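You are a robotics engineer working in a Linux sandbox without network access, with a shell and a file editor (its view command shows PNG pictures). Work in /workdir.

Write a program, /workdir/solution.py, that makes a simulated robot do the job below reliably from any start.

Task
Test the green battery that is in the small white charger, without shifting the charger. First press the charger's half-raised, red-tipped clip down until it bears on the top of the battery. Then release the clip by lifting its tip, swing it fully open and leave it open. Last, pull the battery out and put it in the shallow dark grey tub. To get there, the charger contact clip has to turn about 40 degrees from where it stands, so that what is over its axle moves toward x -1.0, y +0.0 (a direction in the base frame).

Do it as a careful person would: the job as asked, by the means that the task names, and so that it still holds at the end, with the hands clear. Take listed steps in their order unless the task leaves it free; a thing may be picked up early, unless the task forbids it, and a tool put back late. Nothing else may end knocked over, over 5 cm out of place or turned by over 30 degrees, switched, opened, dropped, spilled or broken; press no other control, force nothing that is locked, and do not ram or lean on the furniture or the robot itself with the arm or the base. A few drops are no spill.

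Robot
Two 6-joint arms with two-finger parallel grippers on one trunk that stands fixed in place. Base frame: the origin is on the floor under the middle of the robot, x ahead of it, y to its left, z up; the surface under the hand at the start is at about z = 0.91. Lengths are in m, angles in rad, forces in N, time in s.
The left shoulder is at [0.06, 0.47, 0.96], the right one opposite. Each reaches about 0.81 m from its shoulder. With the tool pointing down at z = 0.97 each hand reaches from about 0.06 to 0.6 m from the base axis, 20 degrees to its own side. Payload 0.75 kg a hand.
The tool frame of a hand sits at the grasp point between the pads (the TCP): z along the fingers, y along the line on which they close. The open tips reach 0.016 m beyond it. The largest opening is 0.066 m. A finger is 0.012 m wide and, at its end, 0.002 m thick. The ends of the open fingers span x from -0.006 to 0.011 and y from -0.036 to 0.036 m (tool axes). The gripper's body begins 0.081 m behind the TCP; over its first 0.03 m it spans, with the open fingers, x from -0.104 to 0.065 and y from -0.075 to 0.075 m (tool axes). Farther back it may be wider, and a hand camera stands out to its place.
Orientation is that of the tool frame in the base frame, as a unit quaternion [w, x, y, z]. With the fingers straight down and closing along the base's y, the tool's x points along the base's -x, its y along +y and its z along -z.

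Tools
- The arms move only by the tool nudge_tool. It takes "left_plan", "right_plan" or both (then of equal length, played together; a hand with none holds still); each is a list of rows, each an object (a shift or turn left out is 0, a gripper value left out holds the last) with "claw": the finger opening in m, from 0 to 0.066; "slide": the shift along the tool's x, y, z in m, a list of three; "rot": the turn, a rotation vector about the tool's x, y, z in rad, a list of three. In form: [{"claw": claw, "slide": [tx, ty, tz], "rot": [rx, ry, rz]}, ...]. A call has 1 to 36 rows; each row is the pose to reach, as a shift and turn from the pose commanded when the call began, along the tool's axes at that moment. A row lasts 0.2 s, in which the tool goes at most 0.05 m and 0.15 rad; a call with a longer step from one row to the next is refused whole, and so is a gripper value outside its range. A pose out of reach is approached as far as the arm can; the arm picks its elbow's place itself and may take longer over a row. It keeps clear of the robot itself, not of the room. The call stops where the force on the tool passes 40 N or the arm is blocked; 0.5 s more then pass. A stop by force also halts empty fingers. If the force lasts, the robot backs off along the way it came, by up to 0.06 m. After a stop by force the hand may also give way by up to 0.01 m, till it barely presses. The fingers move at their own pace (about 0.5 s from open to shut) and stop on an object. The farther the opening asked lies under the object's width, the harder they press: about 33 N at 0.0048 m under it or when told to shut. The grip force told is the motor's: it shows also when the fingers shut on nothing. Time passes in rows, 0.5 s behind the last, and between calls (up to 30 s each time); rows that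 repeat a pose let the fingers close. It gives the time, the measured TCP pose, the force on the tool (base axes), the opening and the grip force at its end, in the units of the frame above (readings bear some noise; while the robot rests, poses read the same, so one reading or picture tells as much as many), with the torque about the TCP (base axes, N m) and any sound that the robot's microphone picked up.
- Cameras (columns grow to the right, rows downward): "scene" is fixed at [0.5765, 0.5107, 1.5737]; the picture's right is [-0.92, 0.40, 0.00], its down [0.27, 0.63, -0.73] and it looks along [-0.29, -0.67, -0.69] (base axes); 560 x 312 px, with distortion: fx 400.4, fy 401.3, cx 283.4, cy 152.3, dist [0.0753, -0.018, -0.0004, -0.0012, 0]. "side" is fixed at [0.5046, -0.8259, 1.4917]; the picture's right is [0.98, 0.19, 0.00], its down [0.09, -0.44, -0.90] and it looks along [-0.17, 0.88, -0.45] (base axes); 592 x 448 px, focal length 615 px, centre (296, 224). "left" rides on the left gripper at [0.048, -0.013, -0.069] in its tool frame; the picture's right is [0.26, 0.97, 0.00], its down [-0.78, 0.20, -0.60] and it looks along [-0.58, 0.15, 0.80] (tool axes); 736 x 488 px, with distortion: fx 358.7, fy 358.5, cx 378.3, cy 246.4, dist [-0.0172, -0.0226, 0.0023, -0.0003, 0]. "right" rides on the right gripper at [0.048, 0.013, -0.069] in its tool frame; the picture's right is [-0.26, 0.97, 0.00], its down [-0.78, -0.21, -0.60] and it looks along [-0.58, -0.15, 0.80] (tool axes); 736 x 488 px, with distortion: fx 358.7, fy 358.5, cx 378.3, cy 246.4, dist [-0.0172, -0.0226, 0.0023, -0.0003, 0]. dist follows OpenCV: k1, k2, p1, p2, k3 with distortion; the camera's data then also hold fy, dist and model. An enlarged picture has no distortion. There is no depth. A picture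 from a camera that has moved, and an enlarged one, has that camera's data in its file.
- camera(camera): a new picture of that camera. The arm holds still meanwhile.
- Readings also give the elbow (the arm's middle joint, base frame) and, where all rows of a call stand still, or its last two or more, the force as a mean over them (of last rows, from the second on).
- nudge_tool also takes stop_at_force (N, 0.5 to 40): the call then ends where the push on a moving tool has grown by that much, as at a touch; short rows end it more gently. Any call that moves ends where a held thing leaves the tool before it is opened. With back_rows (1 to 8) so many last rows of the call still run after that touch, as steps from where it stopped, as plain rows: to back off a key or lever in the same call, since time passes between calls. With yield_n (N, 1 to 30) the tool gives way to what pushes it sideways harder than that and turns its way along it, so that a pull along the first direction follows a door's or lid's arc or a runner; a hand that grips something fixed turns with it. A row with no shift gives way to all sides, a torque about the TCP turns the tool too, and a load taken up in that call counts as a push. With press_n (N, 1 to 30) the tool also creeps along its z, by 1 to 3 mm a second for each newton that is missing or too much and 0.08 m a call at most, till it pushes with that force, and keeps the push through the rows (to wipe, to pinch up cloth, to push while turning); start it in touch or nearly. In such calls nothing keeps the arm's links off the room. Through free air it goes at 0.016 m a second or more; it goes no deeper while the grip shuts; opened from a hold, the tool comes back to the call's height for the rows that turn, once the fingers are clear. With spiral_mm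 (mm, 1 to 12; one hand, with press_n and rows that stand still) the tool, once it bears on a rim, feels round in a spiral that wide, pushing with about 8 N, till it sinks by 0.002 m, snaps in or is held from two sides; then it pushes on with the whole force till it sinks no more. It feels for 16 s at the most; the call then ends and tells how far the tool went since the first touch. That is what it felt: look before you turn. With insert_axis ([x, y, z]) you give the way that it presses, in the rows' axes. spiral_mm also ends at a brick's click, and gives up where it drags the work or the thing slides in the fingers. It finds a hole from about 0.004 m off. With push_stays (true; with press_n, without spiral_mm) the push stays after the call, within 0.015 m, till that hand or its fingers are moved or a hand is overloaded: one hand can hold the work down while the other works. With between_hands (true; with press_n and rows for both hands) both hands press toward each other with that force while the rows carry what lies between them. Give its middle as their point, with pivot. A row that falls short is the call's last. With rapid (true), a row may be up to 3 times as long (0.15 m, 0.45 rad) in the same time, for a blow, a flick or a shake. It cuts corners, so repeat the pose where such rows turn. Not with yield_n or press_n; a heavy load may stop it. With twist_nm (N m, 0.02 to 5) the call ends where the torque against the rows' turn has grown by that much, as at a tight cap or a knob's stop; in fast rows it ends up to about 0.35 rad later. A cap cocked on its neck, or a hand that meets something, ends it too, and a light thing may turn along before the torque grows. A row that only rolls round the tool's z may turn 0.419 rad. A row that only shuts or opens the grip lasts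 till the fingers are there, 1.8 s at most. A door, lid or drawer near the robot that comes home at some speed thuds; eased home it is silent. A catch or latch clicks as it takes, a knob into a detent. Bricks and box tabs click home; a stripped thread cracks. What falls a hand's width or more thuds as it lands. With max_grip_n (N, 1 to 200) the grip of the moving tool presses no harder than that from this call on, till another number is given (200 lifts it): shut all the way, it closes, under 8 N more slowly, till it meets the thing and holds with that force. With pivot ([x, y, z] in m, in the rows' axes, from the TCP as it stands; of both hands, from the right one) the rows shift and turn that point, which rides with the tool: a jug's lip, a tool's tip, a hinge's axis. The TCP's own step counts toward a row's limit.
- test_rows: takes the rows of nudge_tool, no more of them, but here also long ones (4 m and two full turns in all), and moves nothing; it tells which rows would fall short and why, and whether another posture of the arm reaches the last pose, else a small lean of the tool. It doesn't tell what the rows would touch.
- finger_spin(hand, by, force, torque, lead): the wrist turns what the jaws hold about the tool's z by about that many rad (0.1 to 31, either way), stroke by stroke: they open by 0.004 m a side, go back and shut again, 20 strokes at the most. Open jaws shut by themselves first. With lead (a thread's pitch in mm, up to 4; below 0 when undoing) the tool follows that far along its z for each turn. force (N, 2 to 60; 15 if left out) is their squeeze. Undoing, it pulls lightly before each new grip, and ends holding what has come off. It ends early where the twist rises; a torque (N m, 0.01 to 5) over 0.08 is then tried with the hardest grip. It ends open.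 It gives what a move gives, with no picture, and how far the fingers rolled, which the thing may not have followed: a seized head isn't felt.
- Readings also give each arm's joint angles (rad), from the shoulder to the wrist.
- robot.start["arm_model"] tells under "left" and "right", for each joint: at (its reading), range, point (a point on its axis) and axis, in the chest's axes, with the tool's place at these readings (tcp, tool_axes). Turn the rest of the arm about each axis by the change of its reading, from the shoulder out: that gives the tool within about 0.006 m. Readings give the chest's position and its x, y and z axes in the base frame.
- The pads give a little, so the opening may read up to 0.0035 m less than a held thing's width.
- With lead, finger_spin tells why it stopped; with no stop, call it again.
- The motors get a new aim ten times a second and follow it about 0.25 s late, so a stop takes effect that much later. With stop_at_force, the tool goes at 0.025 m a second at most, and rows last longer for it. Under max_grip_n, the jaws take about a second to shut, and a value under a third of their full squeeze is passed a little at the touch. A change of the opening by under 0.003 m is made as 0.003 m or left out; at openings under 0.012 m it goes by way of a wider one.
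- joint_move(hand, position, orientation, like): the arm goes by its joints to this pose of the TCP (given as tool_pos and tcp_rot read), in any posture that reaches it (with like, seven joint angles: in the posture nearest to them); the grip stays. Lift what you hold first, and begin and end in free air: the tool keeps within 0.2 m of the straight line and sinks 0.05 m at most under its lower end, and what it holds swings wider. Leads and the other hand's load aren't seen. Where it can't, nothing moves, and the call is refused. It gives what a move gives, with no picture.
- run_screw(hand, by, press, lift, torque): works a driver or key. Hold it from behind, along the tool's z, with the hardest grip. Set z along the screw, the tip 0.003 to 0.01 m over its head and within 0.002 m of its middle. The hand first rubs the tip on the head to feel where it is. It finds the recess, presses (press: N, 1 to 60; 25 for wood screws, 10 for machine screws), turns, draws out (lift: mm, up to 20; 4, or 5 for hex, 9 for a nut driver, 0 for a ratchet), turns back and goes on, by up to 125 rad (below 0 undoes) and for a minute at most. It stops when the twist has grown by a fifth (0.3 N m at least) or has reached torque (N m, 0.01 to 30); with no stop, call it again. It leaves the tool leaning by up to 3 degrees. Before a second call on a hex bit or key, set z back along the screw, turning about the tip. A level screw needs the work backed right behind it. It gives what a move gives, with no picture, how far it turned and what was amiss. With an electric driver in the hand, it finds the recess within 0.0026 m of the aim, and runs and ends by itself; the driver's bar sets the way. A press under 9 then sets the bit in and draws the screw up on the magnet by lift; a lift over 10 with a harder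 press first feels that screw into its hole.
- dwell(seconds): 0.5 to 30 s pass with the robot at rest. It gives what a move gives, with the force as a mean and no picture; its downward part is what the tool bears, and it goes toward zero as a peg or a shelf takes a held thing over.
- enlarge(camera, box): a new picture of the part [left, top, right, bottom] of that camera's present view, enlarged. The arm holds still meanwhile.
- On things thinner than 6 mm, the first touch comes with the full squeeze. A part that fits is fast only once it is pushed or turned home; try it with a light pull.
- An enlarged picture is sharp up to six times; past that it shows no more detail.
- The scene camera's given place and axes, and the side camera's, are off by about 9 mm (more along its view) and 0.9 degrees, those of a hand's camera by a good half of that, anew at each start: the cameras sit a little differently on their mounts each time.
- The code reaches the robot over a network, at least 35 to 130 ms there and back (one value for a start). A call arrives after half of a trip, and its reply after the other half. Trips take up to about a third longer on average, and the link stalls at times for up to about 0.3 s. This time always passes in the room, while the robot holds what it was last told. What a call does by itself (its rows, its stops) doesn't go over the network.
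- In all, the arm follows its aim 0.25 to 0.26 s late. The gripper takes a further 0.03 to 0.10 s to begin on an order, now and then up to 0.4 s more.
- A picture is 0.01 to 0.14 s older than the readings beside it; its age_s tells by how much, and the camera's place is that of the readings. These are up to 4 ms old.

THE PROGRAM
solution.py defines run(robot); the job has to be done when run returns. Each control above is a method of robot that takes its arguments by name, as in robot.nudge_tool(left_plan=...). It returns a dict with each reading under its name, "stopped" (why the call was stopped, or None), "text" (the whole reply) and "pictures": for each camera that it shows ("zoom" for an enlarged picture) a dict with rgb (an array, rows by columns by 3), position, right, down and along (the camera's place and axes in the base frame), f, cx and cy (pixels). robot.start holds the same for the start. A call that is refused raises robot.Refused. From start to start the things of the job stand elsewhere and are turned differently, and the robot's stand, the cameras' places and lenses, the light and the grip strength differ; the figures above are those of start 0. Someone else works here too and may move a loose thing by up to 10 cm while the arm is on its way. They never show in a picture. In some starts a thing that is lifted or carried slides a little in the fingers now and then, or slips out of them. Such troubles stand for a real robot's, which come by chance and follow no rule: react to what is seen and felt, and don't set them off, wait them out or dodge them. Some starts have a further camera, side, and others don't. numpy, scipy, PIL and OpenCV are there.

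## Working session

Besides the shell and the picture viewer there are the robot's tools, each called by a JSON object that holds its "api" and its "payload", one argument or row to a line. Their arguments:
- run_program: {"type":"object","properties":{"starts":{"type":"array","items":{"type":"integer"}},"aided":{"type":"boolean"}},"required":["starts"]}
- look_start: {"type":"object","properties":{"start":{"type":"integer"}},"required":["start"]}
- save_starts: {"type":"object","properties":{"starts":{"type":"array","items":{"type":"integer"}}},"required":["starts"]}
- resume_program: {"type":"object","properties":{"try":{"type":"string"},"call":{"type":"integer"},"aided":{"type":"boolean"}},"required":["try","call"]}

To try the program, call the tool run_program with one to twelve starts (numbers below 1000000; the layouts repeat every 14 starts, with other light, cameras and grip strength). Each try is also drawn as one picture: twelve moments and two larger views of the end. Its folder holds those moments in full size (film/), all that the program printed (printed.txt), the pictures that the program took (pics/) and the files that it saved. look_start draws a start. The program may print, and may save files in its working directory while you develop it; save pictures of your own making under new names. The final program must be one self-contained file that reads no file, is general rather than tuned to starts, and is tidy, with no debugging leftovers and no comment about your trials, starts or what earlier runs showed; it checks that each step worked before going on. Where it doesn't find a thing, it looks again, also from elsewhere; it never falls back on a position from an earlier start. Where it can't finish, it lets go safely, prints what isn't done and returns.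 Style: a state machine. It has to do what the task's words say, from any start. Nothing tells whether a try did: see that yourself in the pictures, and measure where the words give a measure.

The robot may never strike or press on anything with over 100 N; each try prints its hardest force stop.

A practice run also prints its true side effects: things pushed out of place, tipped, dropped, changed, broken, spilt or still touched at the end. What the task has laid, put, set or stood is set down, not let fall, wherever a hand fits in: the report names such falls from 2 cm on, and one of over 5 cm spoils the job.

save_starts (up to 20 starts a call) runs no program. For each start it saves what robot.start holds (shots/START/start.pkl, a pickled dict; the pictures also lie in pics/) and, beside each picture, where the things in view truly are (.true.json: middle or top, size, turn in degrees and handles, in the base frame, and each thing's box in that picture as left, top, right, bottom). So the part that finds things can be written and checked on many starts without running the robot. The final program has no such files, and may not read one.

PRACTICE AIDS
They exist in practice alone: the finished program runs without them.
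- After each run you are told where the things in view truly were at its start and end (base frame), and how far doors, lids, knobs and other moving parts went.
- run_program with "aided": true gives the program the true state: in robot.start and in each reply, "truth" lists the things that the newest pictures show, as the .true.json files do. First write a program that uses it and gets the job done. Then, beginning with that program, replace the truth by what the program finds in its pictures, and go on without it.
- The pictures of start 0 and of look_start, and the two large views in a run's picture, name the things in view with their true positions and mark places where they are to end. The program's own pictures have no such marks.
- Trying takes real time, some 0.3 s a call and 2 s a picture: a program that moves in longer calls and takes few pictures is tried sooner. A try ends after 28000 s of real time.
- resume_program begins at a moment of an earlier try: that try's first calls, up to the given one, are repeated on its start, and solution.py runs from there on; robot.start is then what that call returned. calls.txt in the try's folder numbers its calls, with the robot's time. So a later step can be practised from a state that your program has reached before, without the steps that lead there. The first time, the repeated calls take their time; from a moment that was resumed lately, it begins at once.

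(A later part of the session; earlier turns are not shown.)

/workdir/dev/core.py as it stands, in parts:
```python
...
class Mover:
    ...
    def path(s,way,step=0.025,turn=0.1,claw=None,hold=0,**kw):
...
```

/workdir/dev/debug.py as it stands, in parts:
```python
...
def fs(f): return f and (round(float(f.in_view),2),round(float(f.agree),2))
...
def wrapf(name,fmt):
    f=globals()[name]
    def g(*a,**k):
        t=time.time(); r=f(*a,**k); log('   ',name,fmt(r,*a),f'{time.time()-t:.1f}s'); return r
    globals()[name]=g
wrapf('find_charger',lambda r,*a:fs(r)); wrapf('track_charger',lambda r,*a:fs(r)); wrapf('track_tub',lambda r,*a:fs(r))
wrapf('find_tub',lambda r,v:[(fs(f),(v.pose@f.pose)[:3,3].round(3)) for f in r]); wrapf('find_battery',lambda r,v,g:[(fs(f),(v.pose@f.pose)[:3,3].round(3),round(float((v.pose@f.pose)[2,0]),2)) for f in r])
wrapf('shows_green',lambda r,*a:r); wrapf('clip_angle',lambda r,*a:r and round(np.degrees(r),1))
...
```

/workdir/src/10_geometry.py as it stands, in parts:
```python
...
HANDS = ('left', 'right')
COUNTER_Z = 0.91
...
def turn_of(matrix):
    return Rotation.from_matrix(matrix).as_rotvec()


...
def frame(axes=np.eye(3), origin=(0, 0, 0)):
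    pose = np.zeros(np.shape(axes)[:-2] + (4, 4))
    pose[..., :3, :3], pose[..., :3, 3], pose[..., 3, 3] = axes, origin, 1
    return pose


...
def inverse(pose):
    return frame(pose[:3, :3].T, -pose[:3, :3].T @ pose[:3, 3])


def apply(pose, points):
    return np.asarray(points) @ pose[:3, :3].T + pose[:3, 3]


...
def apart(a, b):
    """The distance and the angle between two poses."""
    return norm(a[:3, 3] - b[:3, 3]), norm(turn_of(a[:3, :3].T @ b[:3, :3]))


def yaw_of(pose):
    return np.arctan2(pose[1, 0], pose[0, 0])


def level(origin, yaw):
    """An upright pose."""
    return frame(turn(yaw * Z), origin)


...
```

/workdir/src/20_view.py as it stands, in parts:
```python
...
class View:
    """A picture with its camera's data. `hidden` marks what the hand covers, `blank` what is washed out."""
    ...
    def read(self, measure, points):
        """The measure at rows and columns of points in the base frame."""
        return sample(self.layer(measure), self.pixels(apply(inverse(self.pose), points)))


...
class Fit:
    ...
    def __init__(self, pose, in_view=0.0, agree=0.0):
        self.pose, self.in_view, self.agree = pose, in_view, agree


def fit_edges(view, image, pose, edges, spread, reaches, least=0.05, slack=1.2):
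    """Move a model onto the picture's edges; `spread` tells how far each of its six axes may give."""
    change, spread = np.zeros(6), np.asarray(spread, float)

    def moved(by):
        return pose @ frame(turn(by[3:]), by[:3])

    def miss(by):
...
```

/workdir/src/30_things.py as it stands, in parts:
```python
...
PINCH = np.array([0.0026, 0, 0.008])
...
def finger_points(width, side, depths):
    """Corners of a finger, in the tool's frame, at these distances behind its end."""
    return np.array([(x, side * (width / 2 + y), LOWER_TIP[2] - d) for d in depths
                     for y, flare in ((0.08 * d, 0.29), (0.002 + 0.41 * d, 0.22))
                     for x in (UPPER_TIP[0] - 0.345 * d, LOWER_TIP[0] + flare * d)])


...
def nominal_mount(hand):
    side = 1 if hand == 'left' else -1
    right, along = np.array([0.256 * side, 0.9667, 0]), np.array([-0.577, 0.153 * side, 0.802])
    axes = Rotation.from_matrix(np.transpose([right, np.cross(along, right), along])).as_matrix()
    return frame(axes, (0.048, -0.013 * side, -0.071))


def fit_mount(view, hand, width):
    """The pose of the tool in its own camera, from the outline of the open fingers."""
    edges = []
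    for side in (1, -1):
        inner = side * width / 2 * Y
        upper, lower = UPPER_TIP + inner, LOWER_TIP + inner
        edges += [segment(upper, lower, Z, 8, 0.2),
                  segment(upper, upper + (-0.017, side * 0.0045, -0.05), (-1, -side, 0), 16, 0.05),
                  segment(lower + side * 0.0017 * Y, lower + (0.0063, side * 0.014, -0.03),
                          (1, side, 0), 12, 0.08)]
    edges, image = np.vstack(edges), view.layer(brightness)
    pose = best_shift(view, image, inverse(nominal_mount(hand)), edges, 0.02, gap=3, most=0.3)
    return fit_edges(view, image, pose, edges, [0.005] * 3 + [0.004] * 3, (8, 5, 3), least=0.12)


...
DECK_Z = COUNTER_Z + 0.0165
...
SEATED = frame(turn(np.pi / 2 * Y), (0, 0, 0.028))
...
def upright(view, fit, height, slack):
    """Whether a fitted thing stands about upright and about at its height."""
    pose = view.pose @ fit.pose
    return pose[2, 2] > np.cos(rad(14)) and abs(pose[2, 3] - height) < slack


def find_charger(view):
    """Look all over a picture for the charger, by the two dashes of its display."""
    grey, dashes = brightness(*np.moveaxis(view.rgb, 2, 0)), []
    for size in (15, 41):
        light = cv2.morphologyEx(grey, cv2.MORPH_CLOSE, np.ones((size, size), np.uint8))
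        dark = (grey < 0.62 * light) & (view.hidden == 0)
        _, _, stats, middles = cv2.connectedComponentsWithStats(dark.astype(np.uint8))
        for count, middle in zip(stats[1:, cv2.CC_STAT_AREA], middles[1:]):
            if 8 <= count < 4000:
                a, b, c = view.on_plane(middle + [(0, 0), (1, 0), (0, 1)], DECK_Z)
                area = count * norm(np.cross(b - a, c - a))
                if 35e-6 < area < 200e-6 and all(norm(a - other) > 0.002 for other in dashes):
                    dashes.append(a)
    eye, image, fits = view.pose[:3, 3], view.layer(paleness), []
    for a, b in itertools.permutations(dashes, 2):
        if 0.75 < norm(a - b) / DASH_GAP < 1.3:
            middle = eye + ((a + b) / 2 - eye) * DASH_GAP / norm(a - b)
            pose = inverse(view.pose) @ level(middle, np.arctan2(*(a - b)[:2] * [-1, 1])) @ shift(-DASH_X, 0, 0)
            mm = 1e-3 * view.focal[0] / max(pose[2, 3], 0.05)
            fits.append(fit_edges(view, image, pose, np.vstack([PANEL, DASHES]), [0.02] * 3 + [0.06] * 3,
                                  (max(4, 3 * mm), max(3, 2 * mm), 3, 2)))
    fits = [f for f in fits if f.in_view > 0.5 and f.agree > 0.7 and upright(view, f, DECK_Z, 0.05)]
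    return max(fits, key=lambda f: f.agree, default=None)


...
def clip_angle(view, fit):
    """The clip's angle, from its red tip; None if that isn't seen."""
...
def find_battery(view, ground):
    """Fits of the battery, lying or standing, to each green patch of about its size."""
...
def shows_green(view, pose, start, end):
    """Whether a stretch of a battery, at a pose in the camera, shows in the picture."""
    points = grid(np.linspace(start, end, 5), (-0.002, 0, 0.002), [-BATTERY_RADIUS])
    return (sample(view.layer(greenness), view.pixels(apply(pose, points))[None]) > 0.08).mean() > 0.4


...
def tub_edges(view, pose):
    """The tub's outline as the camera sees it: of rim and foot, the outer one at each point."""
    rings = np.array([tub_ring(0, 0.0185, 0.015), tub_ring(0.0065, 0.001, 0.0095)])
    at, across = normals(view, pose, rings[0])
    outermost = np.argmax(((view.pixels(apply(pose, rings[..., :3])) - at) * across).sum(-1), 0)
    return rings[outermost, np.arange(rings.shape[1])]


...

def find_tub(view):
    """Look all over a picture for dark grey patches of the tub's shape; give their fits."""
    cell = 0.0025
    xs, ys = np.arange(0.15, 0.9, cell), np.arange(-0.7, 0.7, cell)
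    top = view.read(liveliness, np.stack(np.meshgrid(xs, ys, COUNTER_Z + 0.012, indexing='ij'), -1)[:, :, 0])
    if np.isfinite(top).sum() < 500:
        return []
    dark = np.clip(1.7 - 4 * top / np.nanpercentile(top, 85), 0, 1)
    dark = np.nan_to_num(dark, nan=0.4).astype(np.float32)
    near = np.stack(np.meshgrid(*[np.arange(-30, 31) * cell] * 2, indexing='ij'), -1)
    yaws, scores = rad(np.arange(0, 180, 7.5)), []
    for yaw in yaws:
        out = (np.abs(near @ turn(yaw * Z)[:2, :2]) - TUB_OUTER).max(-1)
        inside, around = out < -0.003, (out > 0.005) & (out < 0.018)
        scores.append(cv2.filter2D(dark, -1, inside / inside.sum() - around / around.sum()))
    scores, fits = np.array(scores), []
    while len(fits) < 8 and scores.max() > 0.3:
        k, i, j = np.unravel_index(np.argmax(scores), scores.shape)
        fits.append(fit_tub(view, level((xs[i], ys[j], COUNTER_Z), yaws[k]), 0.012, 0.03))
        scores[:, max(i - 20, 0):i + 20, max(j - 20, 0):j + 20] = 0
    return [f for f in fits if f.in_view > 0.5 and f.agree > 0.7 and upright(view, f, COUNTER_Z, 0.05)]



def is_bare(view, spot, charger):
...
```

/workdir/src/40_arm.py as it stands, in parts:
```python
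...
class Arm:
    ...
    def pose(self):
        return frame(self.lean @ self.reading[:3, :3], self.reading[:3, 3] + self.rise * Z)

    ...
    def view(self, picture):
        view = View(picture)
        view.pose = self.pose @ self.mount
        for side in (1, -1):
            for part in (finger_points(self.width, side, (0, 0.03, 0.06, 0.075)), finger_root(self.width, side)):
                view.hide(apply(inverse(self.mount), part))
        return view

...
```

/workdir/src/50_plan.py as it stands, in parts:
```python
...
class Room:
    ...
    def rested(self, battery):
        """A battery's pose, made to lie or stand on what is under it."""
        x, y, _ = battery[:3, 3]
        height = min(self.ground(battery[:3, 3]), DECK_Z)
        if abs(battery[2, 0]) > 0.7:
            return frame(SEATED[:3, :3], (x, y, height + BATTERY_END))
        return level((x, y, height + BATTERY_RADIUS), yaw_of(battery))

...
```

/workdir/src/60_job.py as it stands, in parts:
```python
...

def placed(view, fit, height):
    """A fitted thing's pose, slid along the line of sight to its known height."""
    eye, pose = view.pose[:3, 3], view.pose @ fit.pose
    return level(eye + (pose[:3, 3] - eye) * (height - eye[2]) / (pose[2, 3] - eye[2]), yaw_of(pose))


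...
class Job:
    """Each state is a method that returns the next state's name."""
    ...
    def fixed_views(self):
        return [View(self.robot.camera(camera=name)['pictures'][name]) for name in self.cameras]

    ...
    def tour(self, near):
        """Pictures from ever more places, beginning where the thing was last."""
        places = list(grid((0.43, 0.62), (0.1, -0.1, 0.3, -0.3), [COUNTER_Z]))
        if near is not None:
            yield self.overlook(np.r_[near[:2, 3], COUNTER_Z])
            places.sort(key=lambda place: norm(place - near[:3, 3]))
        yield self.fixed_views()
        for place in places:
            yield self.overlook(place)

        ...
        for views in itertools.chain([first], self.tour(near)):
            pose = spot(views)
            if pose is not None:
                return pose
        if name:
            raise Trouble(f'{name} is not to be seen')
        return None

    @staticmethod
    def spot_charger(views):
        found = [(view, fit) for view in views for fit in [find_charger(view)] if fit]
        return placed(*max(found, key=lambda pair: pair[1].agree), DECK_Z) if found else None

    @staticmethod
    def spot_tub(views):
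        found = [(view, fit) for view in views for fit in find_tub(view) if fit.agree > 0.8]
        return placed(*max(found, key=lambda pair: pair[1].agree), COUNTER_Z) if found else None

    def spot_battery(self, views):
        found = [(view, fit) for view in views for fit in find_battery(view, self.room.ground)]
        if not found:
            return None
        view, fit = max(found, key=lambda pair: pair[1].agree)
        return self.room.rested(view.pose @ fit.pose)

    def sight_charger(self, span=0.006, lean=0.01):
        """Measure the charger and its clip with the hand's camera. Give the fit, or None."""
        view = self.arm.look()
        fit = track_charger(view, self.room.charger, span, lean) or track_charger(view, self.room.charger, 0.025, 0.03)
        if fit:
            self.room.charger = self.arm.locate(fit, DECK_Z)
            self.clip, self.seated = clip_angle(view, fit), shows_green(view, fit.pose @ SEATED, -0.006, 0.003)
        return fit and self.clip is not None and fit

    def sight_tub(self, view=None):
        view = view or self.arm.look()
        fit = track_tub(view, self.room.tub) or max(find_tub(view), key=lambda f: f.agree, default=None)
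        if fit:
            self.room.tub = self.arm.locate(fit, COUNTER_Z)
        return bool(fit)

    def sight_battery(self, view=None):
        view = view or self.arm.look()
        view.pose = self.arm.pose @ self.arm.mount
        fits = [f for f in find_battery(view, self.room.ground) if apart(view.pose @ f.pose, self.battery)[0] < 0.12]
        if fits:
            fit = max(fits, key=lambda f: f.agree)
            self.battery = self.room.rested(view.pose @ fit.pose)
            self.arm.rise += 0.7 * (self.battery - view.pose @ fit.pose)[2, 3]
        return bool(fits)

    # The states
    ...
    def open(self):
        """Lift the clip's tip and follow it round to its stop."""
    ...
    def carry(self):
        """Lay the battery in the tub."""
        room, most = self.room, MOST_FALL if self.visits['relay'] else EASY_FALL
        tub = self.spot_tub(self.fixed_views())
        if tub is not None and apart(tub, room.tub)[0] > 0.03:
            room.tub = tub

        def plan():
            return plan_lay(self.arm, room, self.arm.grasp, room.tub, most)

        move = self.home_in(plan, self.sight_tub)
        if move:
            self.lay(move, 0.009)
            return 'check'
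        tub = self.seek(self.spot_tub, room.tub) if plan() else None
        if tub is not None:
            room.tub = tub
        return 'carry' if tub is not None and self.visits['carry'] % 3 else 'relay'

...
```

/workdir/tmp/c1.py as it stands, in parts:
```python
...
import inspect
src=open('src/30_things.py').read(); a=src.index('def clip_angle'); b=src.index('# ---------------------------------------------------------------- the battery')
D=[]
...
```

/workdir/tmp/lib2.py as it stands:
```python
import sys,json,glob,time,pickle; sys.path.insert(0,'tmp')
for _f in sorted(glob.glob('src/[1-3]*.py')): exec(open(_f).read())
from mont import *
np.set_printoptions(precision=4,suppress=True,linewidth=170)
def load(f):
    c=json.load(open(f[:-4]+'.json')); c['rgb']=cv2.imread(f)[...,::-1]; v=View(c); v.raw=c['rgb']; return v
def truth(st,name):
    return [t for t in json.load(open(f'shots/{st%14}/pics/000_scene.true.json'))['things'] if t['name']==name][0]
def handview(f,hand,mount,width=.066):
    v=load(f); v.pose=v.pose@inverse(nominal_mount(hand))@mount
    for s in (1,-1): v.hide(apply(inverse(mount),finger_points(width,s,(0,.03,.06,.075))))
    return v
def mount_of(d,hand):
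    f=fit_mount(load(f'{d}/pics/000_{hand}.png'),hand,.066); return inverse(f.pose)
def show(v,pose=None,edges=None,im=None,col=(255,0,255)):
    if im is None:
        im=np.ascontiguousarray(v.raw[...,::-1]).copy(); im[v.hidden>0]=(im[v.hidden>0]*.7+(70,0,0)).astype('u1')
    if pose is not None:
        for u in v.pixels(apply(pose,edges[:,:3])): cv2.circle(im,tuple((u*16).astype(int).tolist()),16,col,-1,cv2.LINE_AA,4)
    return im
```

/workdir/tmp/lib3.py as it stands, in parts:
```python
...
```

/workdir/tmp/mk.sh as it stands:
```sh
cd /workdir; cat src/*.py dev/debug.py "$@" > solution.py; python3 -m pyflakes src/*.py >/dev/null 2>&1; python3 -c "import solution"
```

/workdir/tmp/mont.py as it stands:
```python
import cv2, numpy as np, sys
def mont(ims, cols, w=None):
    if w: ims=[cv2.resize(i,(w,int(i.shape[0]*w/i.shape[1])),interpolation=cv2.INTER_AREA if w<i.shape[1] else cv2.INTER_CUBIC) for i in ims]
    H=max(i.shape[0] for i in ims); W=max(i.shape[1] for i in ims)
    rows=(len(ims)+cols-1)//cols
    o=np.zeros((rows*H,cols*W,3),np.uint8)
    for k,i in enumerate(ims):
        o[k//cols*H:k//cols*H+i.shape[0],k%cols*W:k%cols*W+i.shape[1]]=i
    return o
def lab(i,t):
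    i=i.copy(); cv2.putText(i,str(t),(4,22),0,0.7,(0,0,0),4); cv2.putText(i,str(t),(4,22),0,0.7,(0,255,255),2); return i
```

{"api": "run_program", "payload": {
  "starts": [209,369,324,201],
  "aided": true
}}

```text
start 209: the program ran to its end; ended at 5 s after 2 calls; force stops 0; side effects: none; picture: runs/021_start209/film.png
truly, at the start (base frame, m): charger contact clip middle [0.583, 0.16, 1.008], turned to 45.0 degrees (shut -4.0, open 100.0); rechargeable battery middle [0.588, 0.16, 0.955], turned 90.0 degrees; battery tub top [0.506, 0.048, 0.914], turned -20.0 degrees; teal hand towel middle [0.529, -0.369, 0.913], its own corners [[0.684, -0.517, 0.913], [0.686, -0.235, 0.914], [0.383, -0.227, 0.913], [0.38, -0.509, 0.915]], 100% lying open; battery tub middle [0.506, 0.048, 0.92], turned -20.0 degrees; battery charger middle [0.575, 0.16, 0.949], turned -90.0 degrees; white hand towel middle [0.529, -0.699, 0.913], its own corners [[0.684, -0.847, 0.913], [0.686, -0.565, 0.913], [0.383, -0.557, 0.913], [0.38, -0.839, 0.915]], 100% lying open; empty can middle [0.47, 0.55, 0.967], turned 56.0 degrees
truly, at the end (base frame, m): charger contact clip middle [0.583, 0.16, 1.008], turned to 45.0 degrees (shut -4.0, open 100.0); rechargeable battery middle [0.588, 0.16, 0.955], turned 90.0 degrees; battery tub top [0.506, 0.048, 0.914], turned -20.0 degrees; empty can middle [0.47, 0.55, 0.967], turned 56.0 degrees; teal hand towel middle [0.529, -0.369, 0.913], its own corners [[0.684, -0.517, 0.913], [0.686, -0.235, 0.914], [0.383, -0.227, 0.913], [0.38, -0.509, 0.915]], 100% lying open; empty can middle [0.47, 0.64, 0.967], turned -101.0 degrees; white hand towel middle [0.529, -0.699, 0.913], its own corners [[0.684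, -0.847, 0.913], [0.686, -0.565, 0.913], [0.383, -0.557, 0.913], [0.38, -0.839, 0.915]], 100% lying open; battery charger middle [0.575, 0.16, 0.949], turned -90.0 degrees
truly, parts that move: charger contact clip turns from -4 (shut) to 100 (open) degrees: 45 at the start, 45 to 45 on the way, 45 at the end
Stopped: the charger is out of reach. Not done: pressing the clip down, opening the clip, pulling the battery out, putting the battery in the tub.
survey approach withdraw

start 369: the program ran to its end; ended at 100 s after 58 calls; force stops 0; side effects: none; picture: runs/021_start369/film.png
truly, at the start (base frame, m): charger contact clip middle [0.533, 0.11, 1.008], turned to 45.0 degrees (shut -4.0, open 100.0); rechargeable battery middle [0.538, 0.11, 0.955], turned 90.0 degrees; battery tub top [0.402, -0.09, 0.914], turned 5.0 degrees; battery tub middle [0.402, -0.09, 0.92], turned 5.0 degrees; battery charger middle [0.525, 0.11, 0.949], turned -90.0 degrees; empty can middle [0.42, 0.5, 0.967], turned 56.0 degrees; empty can middle [0.42, 0.59, 0.967], turned -101.0 degrees
truly, at the end (base frame, m): charger contact clip middle [0.564, 0.111, 1.018], turned to 99.7 degrees (shut -4.0, open 100.0); rechargeable battery middle [0.4, -0.098, 0.921], turned -80.0 degrees; battery tub top [0.401, -0.086, 0.914], turned 4.0 degrees; empty can middle [0.42, 0.5, 0.967], turned 56.0 degrees; teal hand towel middle [0.479, -0.419, 0.913], its own corners [[0.634, -0.567, 0.913], [0.636, -0.285, 0.914], [0.333, -0.277, 0.913], [0.33, -0.559, 0.915]], 100% lying open; empty can middle [0.42, 0.59, 0.967], turned -101.0 degrees; battery tub middle [0.401, -0.086, 0.92], turned 4.0 degrees; empty can middle [0.42, 0.68, 0.967],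 turned -143.0 degrees; battery charger middle [0.525, 0.111, 0.949], turned -90.0 degrees
truly, parts that move: charger contact clip turns from -4 (shut) to 100 (open) degrees: 45 at the start, 0.2 to 99.7 on the way, 99.7 at the end; battery charger socket switch turns from -9 (shut) to 9 (open) degrees: 9 at the start, 9 to 9 on the way, 9 at the end
survey approach press open pull carry rel z=0.926 check withdraw

start 324: the program ran to its end; ended at 155 s after 93 calls; force stops 0; side effects: none; picture: runs/021_start324/film.png
truly, at the start (base frame, m): charger contact clip middle [0.533, 0.11, 1.008], turned to 45.0 degrees (shut -4.0, open 100.0); rechargeable battery middle [0.538, 0.11, 0.955], turned 90.0 degrees; battery tub top [0.408, -0.194, 0.914], turned 18.0 degrees; teal hand towel middle [0.479, -0.419, 0.913], its own corners [[0.634, -0.567, 0.913], [0.636, -0.285, 0.914], [0.333, -0.277, 0.913], [0.33, -0.559, 0.915]], 100% lying open; battery charger middle [0.525, 0.11, 0.949], turned -90.0 degrees; battery tub middle [0.408, -0.194, 0.92], turned 18.0 degrees; white hand towel middle [0.479, -0.749, 0.913], its own corners [[0.634, -0.897, 0.913], [0.636, -0.615, 0.913], [0.333, -0.607, 0.913], [0.33, -0.889, 0.915]], 100% lying open; empty can middle [0.42, 0.5, 0.967], turned 56.0 degrees
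truly, at the end (base frame, m): charger contact clip middle [0.565, 0.11, 1.018], turned to 100.0 degrees (shut -4.0, open 100.0); rechargeable battery middle [0.409, -0.194, 0.921], turned -84.0 degrees; battery tub top [0.408, -0.194, 0.914], turned 18.0 degrees; empty can middle [0.42, 0.5, 0.967], turned 56.0 degrees; battery tub middle [0.408, -0.194, 0.92], turned 18.0 degrees; teal hand towel middle [0.479, -0.419, 0.913], its own corners [[0.634, -0.567, 0.913], [0.636, -0.285, 0.914], [0.333, -0.277, 0.913], [0.33, -0.559, 0.915]], 100% lying open; empty can middle [0.42, 0.59, 0.967], turned -101.0 degrees; empty can middle [0.42, 0.68, 0.967], turned -143.0 degrees; battery charger middle [0.525, 0.11, 0.949], turned -90.0 degrees
truly, parts that move: charger contact clip turns from -4 (shut) to 100 (open) degrees: 45 at the start, 0.2 to 100 on the way, 100 at the end; dehumidifier power button slides from 0 (shut) to 3 (open) mm: -0 at the start, -0 to -0 on the way, -0 at the end; battery charger socket switch turns from -9 (shut) to 9 (open) degrees: 9 at the start, 9 to 9 on the way, 9 at the end
survey approach press open pull carry relay rel z=0.923 pick carry rel z=0.921 check withdraw

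start 201: the program ran to its end; ended at 100 s after 53 calls; force stops 0; side effects: none; picture: runs/021_start201/film.png
truly, at the start (base frame, m): charger contact clip middle [0.533, 0.11, 1.008], turned to 45.0 degrees (shut -4.0, open 100.0); rechargeable battery middle [0.538, 0.11, 0.955], turned 90.0 degrees; battery tub top [0.402, -0.09, 0.914], turned 5.0 degrees; teal hand towel middle [0.479, -0.419, 0.913], its own corners [[0.634, -0.567, 0.913], [0.636, -0.285, 0.914], [0.333, -0.277, 0.913], [0.33, -0.559, 0.915]], 100% lying open; battery charger middle [0.525, 0.11, 0.949], turned -90.0 degrees; battery tub middle [0.402, -0.09, 0.92], turned 5.0 degrees; empty can middle [0.42, 0.5, 0.967], turned 56.0 degrees; white hand towel middle [0.479, -0.749, 0.913], its own corners [[0.634, -0.897, 0.913], [0.636, -0.615, 0.913], [0.333, -0.607, 0.913], [0.33, -0.889, 0.915]], 100% lying open
truly, at the end (base frame, m): charger contact clip middle [0.564, 0.111, 1.018], turned to 99.1 degrees (shut -4.0, open 100.0); rechargeable battery middle [0.402, -0.093, 0.921], turned -76.0 degrees; battery tub top [0.401, -0.086, 0.914], turned 5.0 degrees; empty can middle [0.42, 0.5, 0.967], turned 56.0 degrees; teal hand towel middle [0.479, -0.419, 0.913], its own corners [[0.634, -0.567, 0.913], [0.636, -0.285, 0.914], [0.333, -0.277, 0.913], [0.33, -0.559, 0.915]], 100% lying open; empty can middle [0.42, 0.59, 0.967], turned -101.0 degrees; empty can middle [0.42, 0.68, 0.967], turned -143.0 degrees; white hand towel middle [0.479, -0.749, 0.913], its own corners [[0.634, -0.897, 0.913], [0.636, -0.615, 0.913], [0.333, -0.607, 0.913], [0.33, -0.889, 0.915]], 100% lying open; battery charger middle [0.525, 0.111, 0.949], turned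 -90.0 degrees
truly, parts that move: charger contact clip turns from -4 (shut) to 100 (open) degrees: 45 at the start, 0.1 to 99.1 on the way, 99.1 at the end; battery charger socket switch turns from -9 (shut) to 9 (open) degrees: 9 at the start, 9 to 9 on the way, 9 at the end
survey approach press open pull carry rel z=0.925 check withdraw
```

```bash
cd /workdir; head -8 runs/021_start209/log.txt; cat > tmp/r4.py <<'E'
import sys; sys.path.insert(0,'tmp')
from lib3 import *
from multiprocessing import Pool
cv2.setNumThreads(1)
class R: pass
def job(st):
    r=R(); r.start=pickle.load(open(f'shots/{st}/start.pkl','rb')); J=Job(r)
    views=J.first_views+[a.view(r.start['pictures'][a.hand]) for a in J.arms]; names=J.cameras+list(HANDS)
    T=[t for f in glob.glob(f'shots/{st%14}/pics/*.true.json') for t in json.load(open(f))['things']]
    b=[t for t in T if t['name']=='rechargeable battery'][0]['centre']; tb=[t for t in T if t['name']=='battery tub']; tb=tb[0].get('top',tb[0].get('centre'))
    o=[]
    for nm,v in zip(names,views):
        f=find_charger(v)
        if f: P=placed(v,f,DECK_Z); o.append(('c',st,nm,f.in_view,f.agree,norm(P[:2,3]-b[:2]),np.degrees(yaw_of(P))))
        for f in find_tub(v): P=placed(v,f,COUNTER_Z); o.append(('t',st,nm,f.in_view,f.agree,norm(P[:2,3]-tb[:2]),0))
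    P=J.spot_charger(views); Q=J.spot_tub(views)
    mounts=[fit_mount(View(r.start['pictures'][h]),h,.066).agree for h in HANDS]
    return o,(st,None if P is None else norm(P[:2,3]-b[:2]),None if Q is None else norm(Q[:2,3]-tb[:2]),min(mounts))
if __name__=='__main__':
    sts=sorted(int(d.split('/')[1]) for d in glob.glob('shots/*'))
    out=Pool(2).map(job,sts); O=sum((o for o,_ in out),[]); S=[s for _,s in out]
    for k in 'ct':
        for nm in ('scene','side','left','right'):
            M=np.array([r[3:6] for r in O if r[0]==k and r[2]==nm and r[5]<.05])
            if len(M): print(k,nm,len(M),np.percentile(M,[0,10,50,100],axis=0).round(3).tolist())
    print('false',[tuple(round(float(x),2) if isinstance(x,float) else x for x in r) for r in O if r[5]>=.05])
    print('bad',[tuple(x and round(float(x),3) for x in s) for s in S if s[1] is None or s[2] is None or s[1]>.035 or s[2]>.035 or s[3]<.7])
E
time python3 tmp/r4.py
```

```text
== survey left 0.0
    find_charger None 0.0s
    find_charger (1.0, 0.98) 0.1s
    find_charger (0.53, 1.0) 0.0s
    find_charger None 0.1s
    find_tub [((1.0, 0.94), array([0.501, 0.041, 0.907]))] 0.9s
    find_tub [((1.0, 1.0), array([0.505, 0.049, 0.914]))] 0.8s
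    find_tub [] 0.3s
c scene 19 [[1.0, 0.783, 0.001], [1.0, 0.875, 0.005], [1.0, 0.917, 0.009], [1.0, 1.0, 0.034]]
c side 84 [[0.9, 0.745, 0.001], [1.0, 0.792, 0.002], [1.0, 0.908, 0.007], [1.0, 1.0, 0.031]]
c left 69 [[0.658, 0.861, 0.005], [0.725, 0.877, 0.011], [1.0, 0.942, 0.02], [1.0, 1.0, 0.046]]
c right 5 [[0.592, 0.859, 0.014], [0.615, 0.871, 0.014], [0.983, 0.908, 0.015], [1.0, 0.933, 0.027]]
t scene 106 [[1.0, 0.719, 0.003], [1.0, 0.812, 0.007], [1.0, 0.984, 0.014], [1.0, 1.0, 0.039]]
t side 106 [[1.0, 0.703, 0.001], [1.0, 0.805, 0.003], [1.0, 0.984, 0.008], [1.0, 1.0, 0.024]]
t left 13 [[0.531, 0.787, 0.007], [0.562, 0.822, 0.008], [0.875, 0.953, 0.012], [1.0, 1.0, 0.044]]
t right 63 [[0.547, 0.781, 0.003], [0.734, 0.953, 0.005], [1.0, 1.0, 0.02], [1.0, 1.0, 0.036]]
false [('t', 2, 'scene', 1.0, 0.7, 0.7, 0), ('t', 3, 'scene', 1.0, 0.72, 0.64, 0), ('t', 3, 'left', 0.52, 0.76, 0.45, 0), ('t', 9, 'right', 0.53, 0.79, 0.17, 0), ('t', 10, 'left', 0.58, 0.76, 0.26, 0), ('t', 11, 'scene', 1.0, 0.72, 0.72, 0), ('t', 11, 'scene', 1.0, 0.75, 0.72, 0), ('t', 101, 'left', 0.73, 0.72, 0.32, 0), ('t', 101, 'right', 0.53, 0.76, 0.14, 0), ('t', 108, 'scene', 1.0, 0.7, 0.19, 0), ('t', 108, 'left', 0.53, 0.74, 0.24, 0), ('t', 109, 'left', 0.59, 0.76, 0.15, 0), ('c', 209, 'left', 0.53, 1.0, 0.05, -179.39), ('t', 303, 'left', 0.67, 0.77, 0.28, 0), ('t', 311, 'scene', 1.0, 0.78, 0.3, 0), ('t', 312, 'scene', 1.0, 0.86, 0.82, 0), ('t', 316, 'left', 0.66, 0.71, 0.16, 0), ('t', 325, 'left', 0.53, 0.76, 0.45, 0), ('c', 332, 'scene', 1.0, 0.79, 0.8, 0.94), ('t', 333, 'right', 0.52, 0.82, 0.31, 0), ('t', 336, 'right', 0.56, 0.75, 0.2, 0), ('t', 339, 'left', 0.55, 0.71, 0.46, 0), ('t', 340, 'right', 0.56, 0.72, 0.13, 0), ('t', 343, 'right', 0.53, 0.79, 0.67, 0), ('t', 344, 'left', 0.88,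 0.79, 0.15, 0), ('t', 345, 'scene', 0.58, 0.73, 0.81, 0), ('t', 346, 'scene', 1.0, 0.73, 0.55, 0), ('c', 346, 'side', 0.79, 0.8, 0.39, -176.67), ('t', 350, 'scene', 1.0, 0.75, 0.25, 0), ('t', 350, 'scene', 1.0, 0.72, 0.59, 0), ('t', 350, 'left', 0.53, 0.76, 0.48, 0), ('t', 350, 'left', 0.61, 0.72, 0.28, 0), ('t', 353, 'left', 0.62, 0.75, 0.32, 0), ('t', 355, 'scene', 1.0, 0.97, 0.05, 0), ('t', 355, 'right', 0.55, 0.77, 0.32, 0), ('c', 357, 'right', 0.58, 0.96, 0.06, -176.85), ('t', 358, 'scene', 1.0, 0.75, 0.5, 0), ('t', 360, 'right', 0.58, 0.73, 0.41, 0), ('t', 361, 'side', 1.0, 0.7, 0.14, 0), ('t', 367, 'right', 0.56, 0.75, 0.15, 0), ('t', 368, 'right', 0.52, 0.82, 0.14, 0), ('t', 369, 'left', 0.55, 0.74, 0.36, 0), ('t', 370, 'scene', 1.0, 0.7, 0.2, 0)]
bad [(2.0, 0.031, None, 1.0), (100.0, 0.036, 0.007, 0.972), (102.0, None, 0.007, 0.944), (209.0, 0.051, 0.001, 0.958), (310.0, 0.002, 0.038, 0.917), (316.0, 0.036, 0.005, 0.972), (334.0, None, 0.006, 1.0), (346.0, 0.394, 0.019, 0.986), (350.0, None, 0.026, 0.986), (352.0, 0.036, 0.008, 0.972), (357.0, 0.059, 0.02, 0.944), (373.0, 0.019, 0.01, 0.6), (374.0, None, 0.003, 0.986)]
real	3m44.842s
user	6m52.703s
sys	0m11.888s
```

```bash
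cd /workdir; cat > tmp/t12.py <<'E'
import sys; sys.path.insert(0,'tmp')
from r4 import *
ims=[]
for a in sys.argv[1:]:
    st,nm=a.split(':'); r=R(); r.start=pickle.load(open(f'shots/{st}/start.pkl','rb')); J=Job(r)
    v=dict(zip(J.cameras+list(HANDS),J.first_views+[x.view(r.start['pictures'][x.hand]) for x in J.arms]))[nm]; v.raw=r.start['pictures'][nm]['rgb']
    im=show(v)
    for f in find_tub(v): show(v,f.pose,tub_edges(v,f.pose),im,(0,0,255)); print(a,round(f.in_view,2),round(f.agree,2),(v.pose@f.pose)[:3,3])
    ims.append(cv2.resize(lab(im,a),(520,340)))
cv2.imwrite('tmp/a.png',mont(ims,3,520))
E
python3 tmp/t12.py 344:left 312:scene 333:right 311:scene 101:left 355:scene
```

```text
344:left 0.88 0.79 [0.4716 0.1316 0.9418]
312:scene 1.0 1.0 [ 0.4911 -0.1966  0.9299]
312:scene 1.0 0.86 [0.4209 0.6559 0.8849]
333:right 1.0 0.78 [ 0.5652 -0.0379  0.9178]
333:right 0.52 0.82 [ 0.5965 -0.335   0.9059]
311:scene 1.0 0.95 [ 0.4363 -0.1896  0.903 ]
311:scene 1.0 0.78 [0.5208 0.0793 0.9245]
101:left 0.73 0.72 [0.5227 0.1125 0.904 ]
355:scene 1.0 0.97 [ 0.3867 -0.118   0.9207]
```

View /workdir/tmp/a.png

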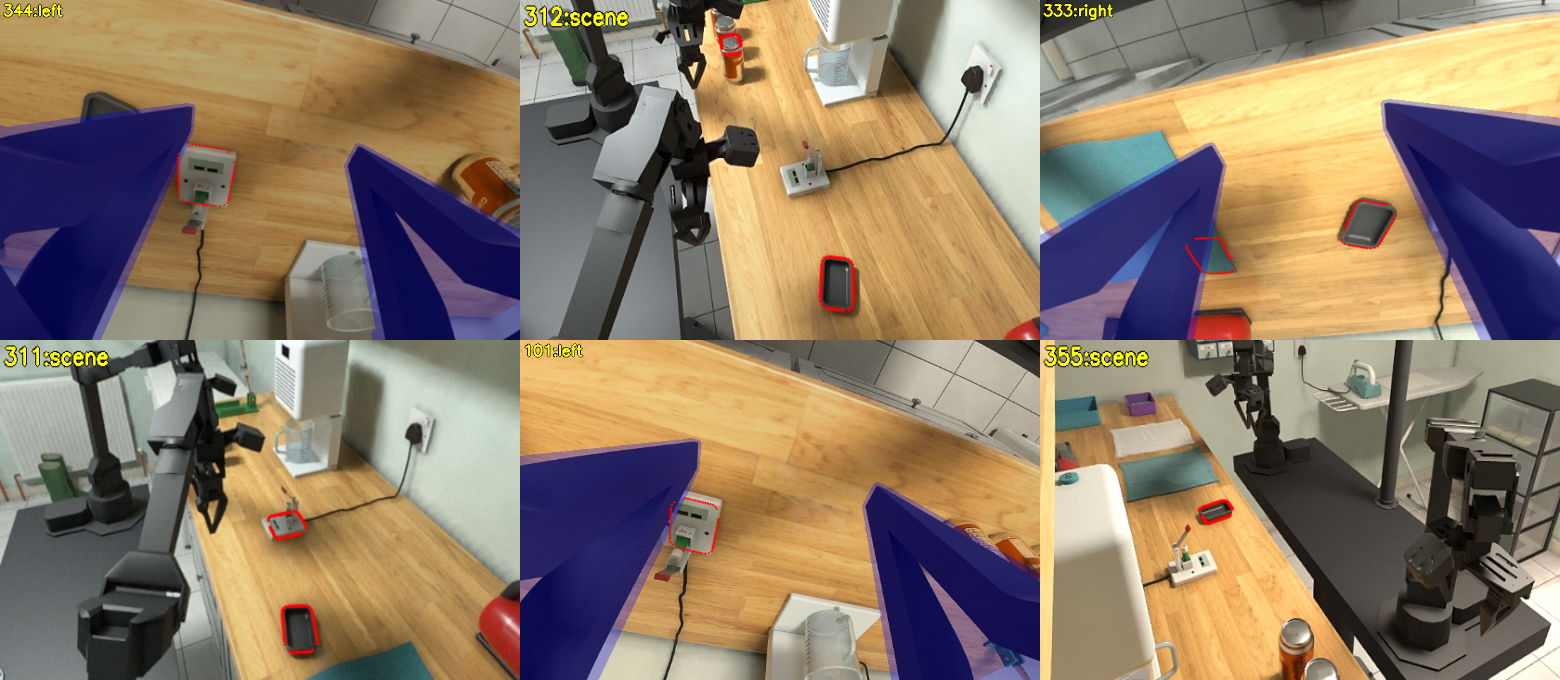

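```bash
cd /workdir; python3 - <<'E'
def sub(p,a,b):
    s=open(p).read(); assert s.count(a)==1,(p,a); open(p,'w').write(s.replace(a,b))
p='src/20_view.py'
sub(p,'''        self.pose, self.in_view, self.agree = pose, in_view, agree
''','''        self.pose, self.in_view, self.agree = pose, in_view, agree

    @property
    def score(self):
        return self.agree + 0.3 * self.in_view


def best_fit(fits):
    return max(fits, key=lambda fit: fit.score, default=None)
''')
p='src/30_things.py'
sub(p,'''    fits = [f for f in fits if f.in_view > 0.5 and f.agree > 0.7 and upright(view, f, DECK_Z, 0.05)]
    return max(fits, key=lambda f: f.agree, default=None)
''','''    fits = [f for f in fits if f.in_view > 0.45 and f.agree > 0.7 and upright(view, f, DECK_Z, 0.05)]
    return best_fit(f for f in fits if holds_battery(view, f)) or best_fit(f for f in fits if f.in_view > 0.9 and f.agree > 0.8)
''')
sub(p,'''def find_charger(view):''','''def holds_battery(view, fit):
    return shows_green(view, fit.pose @ SEATED, -0.006, 0.003)


def placed(view, fit, height):
    """A fitted thing's pose, slid along the line of sight to its known height."""
    eye, pose = view.pose[:3, 3], view.pose @ fit.pose
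    return level(eye + (pose[:3, 3] - eye) * (height - eye[2]) / (pose[2, 3] - eye[2]), yaw_of(pose))


def find_charger(view):''')
sub(p,'''def find_tub(view):
    """Look all over a picture for dark grey patches of the tub's shape; give their fits."""''','''def find_tub(view, charger):
    """Look all over a picture for a dark grey patch of the tub's shape. Give its fit, or None."""''')
sub(p,'''    if np.isfinite(top).sum() < 500:
        return []''','''    if np.isfinite(top).sum() < 500:
        return None''')
sub(p,'''    return [f for f in fits if f.in_view > 0.5 and f.agree > 0.7 and upright(view, f, COUNTER_Z, 0.05)]


''','''    return best_fit(f for f in fits if f.in_view > 0.4 and f.score > 1.08 and upright(view, f, COUNTER_Z, 0.05)
                    and apart(placed(view, f, COUNTER_Z), charger)[0] > 0.075)

''')
p='src/60_job.py'
sub(p,'''def placed(view, fit, height):
    """A fitted thing's pose, slid along the line of sight to its known height."""
    eye, pose = view.pose[:3, 3], view.pose @ fit.pose
    return level(eye + (pose[:3, 3] - eye) * (height - eye[2]) / (pose[2, 3] - eye[2]), yaw_of(pose))
''','''def best_sighting(views, find):
    """The picture in which a thing fits best, with that fit; None if none shows it."""
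    found = [(view, fit) for view in views for fit in [find(view)] if fit]
    return max(found, key=lambda pair: pair[1].score, default=None)
''')
s=open(p).read(); a=s.index('    @staticmethod\n    def spot_charger'); b=s.index('    def sight_charger')
s=s[:a]+'''    @staticmethod
    def spot_charger(views):
        found = best_sighting(views, find_charger)
        return found and placed(*found, DECK_Z)

    def spot_tub(self, views):
        found = best_sighting(views, lambda view: find_tub(view, self.room.charger))
        return found and placed(*found, COUNTER_Z)

    def spot_battery(self, views):
        found = best_sighting(views, lambda view: best_fit(find_battery(view, self.room.ground)))
        return found and self.room.rested(found[0].pose @ found[1].pose)

'''+s[b:]
open(p,'w').write(s)
sub(p,"clip_angle(view, fit), shows_green(view, fit.pose @ SEATED, -0.006, 0.003)","clip_angle(view, fit), holds_battery(view, fit)")
sub(p,"or max(find_tub(view), key=lambda f: f.agree, default=None)","or find_tub(view, self.room.charger)")
sub(p,'''        fits = [f for f in find_battery(view, self.room.ground) if apart(view.pose @ f.pose, self.battery)[0] < 0.12]
        if fits:
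            fit = max(fits, key=lambda f: f.agree)
''','''        fit = best_fit(f for f in find_battery(view, self.room.ground) if apart(view.pose @ f.pose, self.battery)[0] < 0.12)
        if fit:
''')
sub(p,"        return bool(fits)\n","        return bool(fit)\n")
sub(p,'''        tub = self.spot_tub(self.fixed_views())
        if tub is not None and apart(tub, room.tub)[0] > 0.03:
            room.tub = tub
''','''        if self.visits['carry'] == 1:
            tub = self.spot_tub(self.fixed_views())
            if tub is not None and apart(tub, room.tub)[0] > 0.03:
                room.tub = tub
''')
sub('dev/debug.py',"wrapf('find_tub',lambda r,v:[(fs(f),(v.pose@f.pose)[:3,3].round(3)) for f in r])","wrapf('find_tub',lambda f,v,c:f and (fs(f),(v.pose@f.pose)[:3,3].round(3)))")
sub('tmp/r4.py',"        for f in find_tub(v): P","        for f in filter(None,[find_tub(v,level((*b[:2],DECK_Z),0))]): P")
sub('tmp/r4.py',"    P=J.spot_charger(views); Q=J.spot_tub(views)\n","    C=[r for r in o if r[0]=='c']; Q=[r for r in o if r[0]=='t']; C,Q=[max(A,key=lambda r:r[4]+.3*r[3])[5] if A else None for A in (C,Q)]\n")
sub('tmp/r4.py',"None if P is None else norm(P[:2,3]-b[:2]),None if Q is None else norm(Q[:2,3]-tb[:2])","C,Q")
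E
time python3 tmp/r4.py
```

```text
c scene 19 [[1.0, 0.783, 0.001], [1.0, 0.875, 0.005], [1.0, 0.917, 0.009], [1.0, 1.0, 0.034]]
c side 77 [[0.9, 0.745, 0.001], [1.0, 0.842, 0.002], [1.0, 0.917, 0.007], [1.0, 1.0, 0.031]]
c left 70 [[0.658, 0.861, 0.005], [0.725, 0.877, 0.011], [1.0, 0.946, 0.021], [1.0, 1.0, 0.046]]
c right 6 [[0.592, 0.859, 0.014], [0.621, 0.871, 0.014], [0.992, 0.899, 0.015], [1.0, 0.933, 0.027]]
t scene 101 [[1.0, 0.781, 0.003], [1.0, 0.844, 0.007], [1.0, 0.984, 0.013], [1.0, 1.0, 0.039]]
t side 98 [[1.0, 0.781, 0.001], [1.0, 0.897, 0.003], [1.0, 0.984, 0.008], [1.0, 1.0, 0.024]]
t left 14 [[0.453, 0.812, 0.007], [0.498, 0.881, 0.008], [0.836, 0.966, 0.011], [1.0, 1.0, 0.044]]
t right 62 [[0.547, 0.781, 0.003], [0.739, 0.953, 0.005], [1.0, 1.0, 0.02], [1.0, 1.0, 0.036]]
false [('t', 355, 'scene', 1.0, 0.97, 0.05, 0)]
bad [(2.0, 0.031, None, 1.0), (5.0, None, 0.008, 0.972), (12.0, 0.017, 0.039, 0.972), (100.0, 0.036, 0.007, 0.972), (102.0, None, 0.007, 0.944), (310.0, 0.002, 0.038, 0.917), (334.0, None, 0.006, 1.0), (346.0, None, 0.019, 0.986), (350.0, None, 0.026, 0.986), (352.0, 0.036, 0.008, 0.972), (373.0, 0.019, 0.01, 0.6), (374.0, None, 0.003, 0.986)]
real	1m42.674s
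user	3m9.918s
sys	0m5.963s
```

```bash
cd /workdir; sed -i 's/grid((0.43, 0.62), (0.1, -0.1, 0.3, -0.3)/grid((0.45, 0.58), (0.1, -0.1, 0.3, -0.3)/' src/60_job.py; cat > tmp/t13.py <<'E'
import sys; sys.path.insert(0,'tmp')
from lib3 import *
import lib2
rows=[]; ims=[]
for d in sorted(glob.glob('shots/*')):
    for h in HANDS:
        v=load(f'{d}/pics/000_{h}.png'); f=fit_mount(v,h,.066); M=inverse(nominal_mount(h))@inverse(f.pose)
        tip=apply(f.pose,PINCH)-apply(inverse(nominal_mount(h)),PINCH)
        rows.append((f.agree,d,h,tip*1e3))
rows.sort(key=lambda r:r[0]); print([(round(float(r[0]),2),r[1],r[2],r[3].round(1)) for r in rows[:5]]); print(np.percentile([r[3] for r in rows],[0,5,50,95,100],axis=0))
for _,d,h,_ in rows[:2]:
    v=load(f'{d}/pics/000_{h}.png'); f=fit_mount(v,h,.066); im=show(v)
    for s in (1,-1): show(v,f.pose,finger_points(.066,s,np.arange(0,.05,.004)),im,(0,255,0))
    ims.append(im)
cv2.imwrite('tmp/a.png',mont(ims,2,736))
E
python3 tmp/t13.py
```

```text
[(0.6, 'shots/373', 'right', array([ -1. ,  -3.6, -20.3])), (0.88, 'shots/3', 'right', array([ 2.8, -2. , -2.8])), (0.92, 'shots/13', 'left', array([-1.1, -5. ,  0.2])), (0.92, 'shots/307', 'left', array([-4.4,  2.9,  2.8])), (0.92, 'shots/310', 'right', array([-1.7, -3.5,  4.7]))]
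[[ -9.2792  -7.1273 -20.307 ]
 [ -5.2894  -5.6842 -11.6263]
 [ -0.2606  -0.1641  -1.6798]
 [  5.5348   5.1379   7.4138]
 [ 10.6162   9.9669  10.7243]]
```

View /workdir/tmp/a.png

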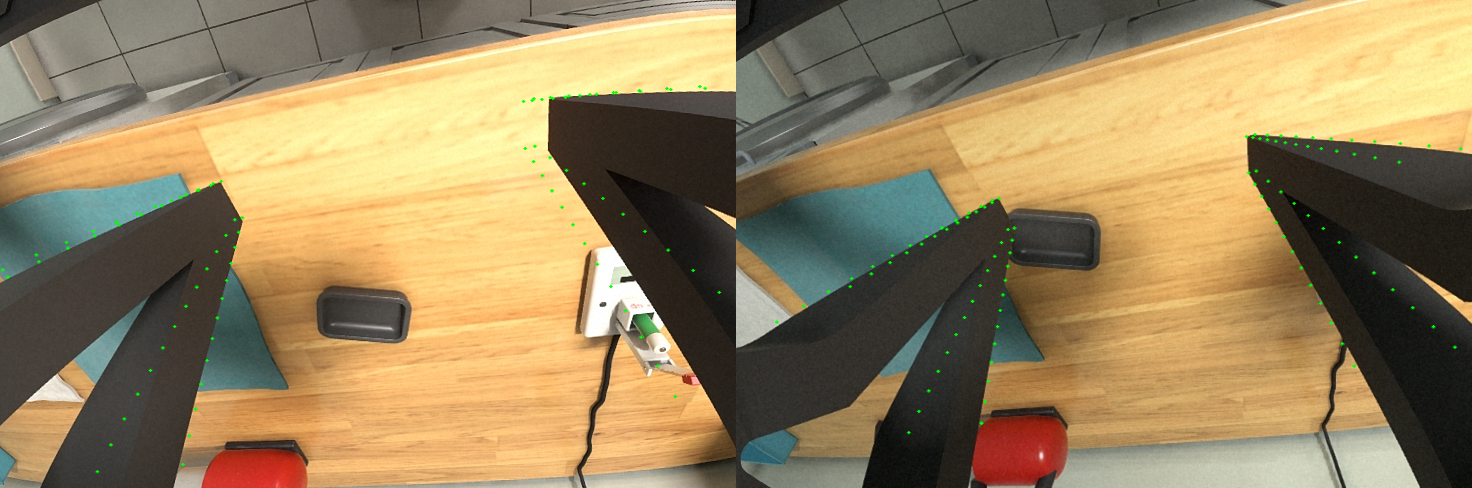

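```bash
cd /workdir; cat > tmp/t14.py <<'E'
import sys; sys.path.insert(0,'tmp')
from lib3 import *
rows=[]
for d in sorted(glob.glob('shots/*')):
    S=pickle.load(open(f'{d}/start.pkl','rb'))
    for h in HANDS:
        v=View(S['pictures'][h]); w,x,y,z=S[h+'_tcp_rot']; T=frame(Rotation.from_quat([x,y,z,w]).as_matrix(),S[h+'_tool_pos'])
        M=inverse(T)@v.pose; N=nominal_mount(h); f=fit_mount(v,h,.066)
        rows.append(np.r_[1e3*(M-N)[:3,3],np.degrees(turn_of(N[:3,:3].T@M[:3,:3])),v.focal[0],1e3*(apply(f.pose,PINCH)-apply(inverse(M),PINCH))])
        if '373' in d: print(h,rows[-1].round(1))
print(np.percentile(rows,[0,5,50,95,100],axis=0).round(1))
E
python3 tmp/t14.py
```

```text
left [  0.1  -0.6   2.2  -0.   -0.1  -0.  358.7  -8.9  -3.7   5.9]
right [ -0.2  -0.6   0.4   0.1  -0.1   0.  358.7  -1.7  -3.7 -19.8]
[[ -6.4  -1.4   0.   -0.2  -0.2  -0.2 358.7  -8.9  -9.6 -19.8]
 [ -1.4  -0.9   0.3  -0.1  -0.1  -0.1 358.7  -5.3  -6.3 -10.9]
 [ -0.2  -0.3   1.6   0.   -0.   -0.  358.7  -0.2  -0.9  -0.7]
 [  0.9   1.5   2.3   0.1   0.1   0.1 358.7   5.1   4.5   8.8]
 [  1.4   1.8   9.9   0.2   0.2   0.1 358.7  10.1   9.5  22.5]]
```

```bash
cd /workdir; sed -i 's/inverse(nominal_mount(hand)), edges, 0.02, gap=3/inverse(nominal_mount(hand)), edges, 0.033, gap=3/' src/30_things.py; time python3 tmp/t13.py
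```

```text
[(0.79, 'shots/328', 'right', array([ -0.6,   2.1, -17.6])), (0.88, 'shots/3', 'right', array([ 2.8, -2. , -2.8])), (0.92, 'shots/13', 'left', array([-1.1, -5. ,  0.2])), (0.92, 'shots/307', 'left', array([-4.4,  2.9,  2.8])), (0.92, 'shots/310', 'right', array([-1.7, -3.5,  4.7]))]
[[ -9.28    -7.1266 -25.7149]
 [ -5.2892  -5.6801 -12.0499]
 [ -0.2286  -0.1628  -1.666 ]
 [  5.533    5.139    7.4143]
 [ 10.619    9.9634  10.7281]]
real	1m10.814s
user	1m15.159s
sys	0m3.035s
```

```bash
cd /workdir; sed -i 's/\[0.005\] \* 3 + \[0.004\] \* 3, (8, 5, 3), least=0.12/[0.005] * 3 + [0.004] * 3, (14, 8, 5, 3), least=0.12/' src/30_things.py; python3 tmp/t13.py; sh tmp/mk.sh
```

```text
[(0.79, 'shots/328', 'right', array([ -0.6,   2.1, -17.6])), (0.88, 'shots/3', 'right', array([ 2.8, -2. , -2.8])), (0.92, 'shots/13', 'left', array([-1.1, -5. ,  0.2])), (0.92, 'shots/307', 'left', array([-4.4,  2.9,  2.8])), (0.92, 'shots/310', 'right', array([-1.7, -3.5,  4.7]))]
[[ -9.2803  -7.1264 -25.7116]
 [ -5.2906  -5.6818 -12.0472]
 [ -0.228   -0.1647  -1.6658]
 [  5.5324   5.1376   7.4147]
 [ 10.6185   9.9651  10.7271]]
```

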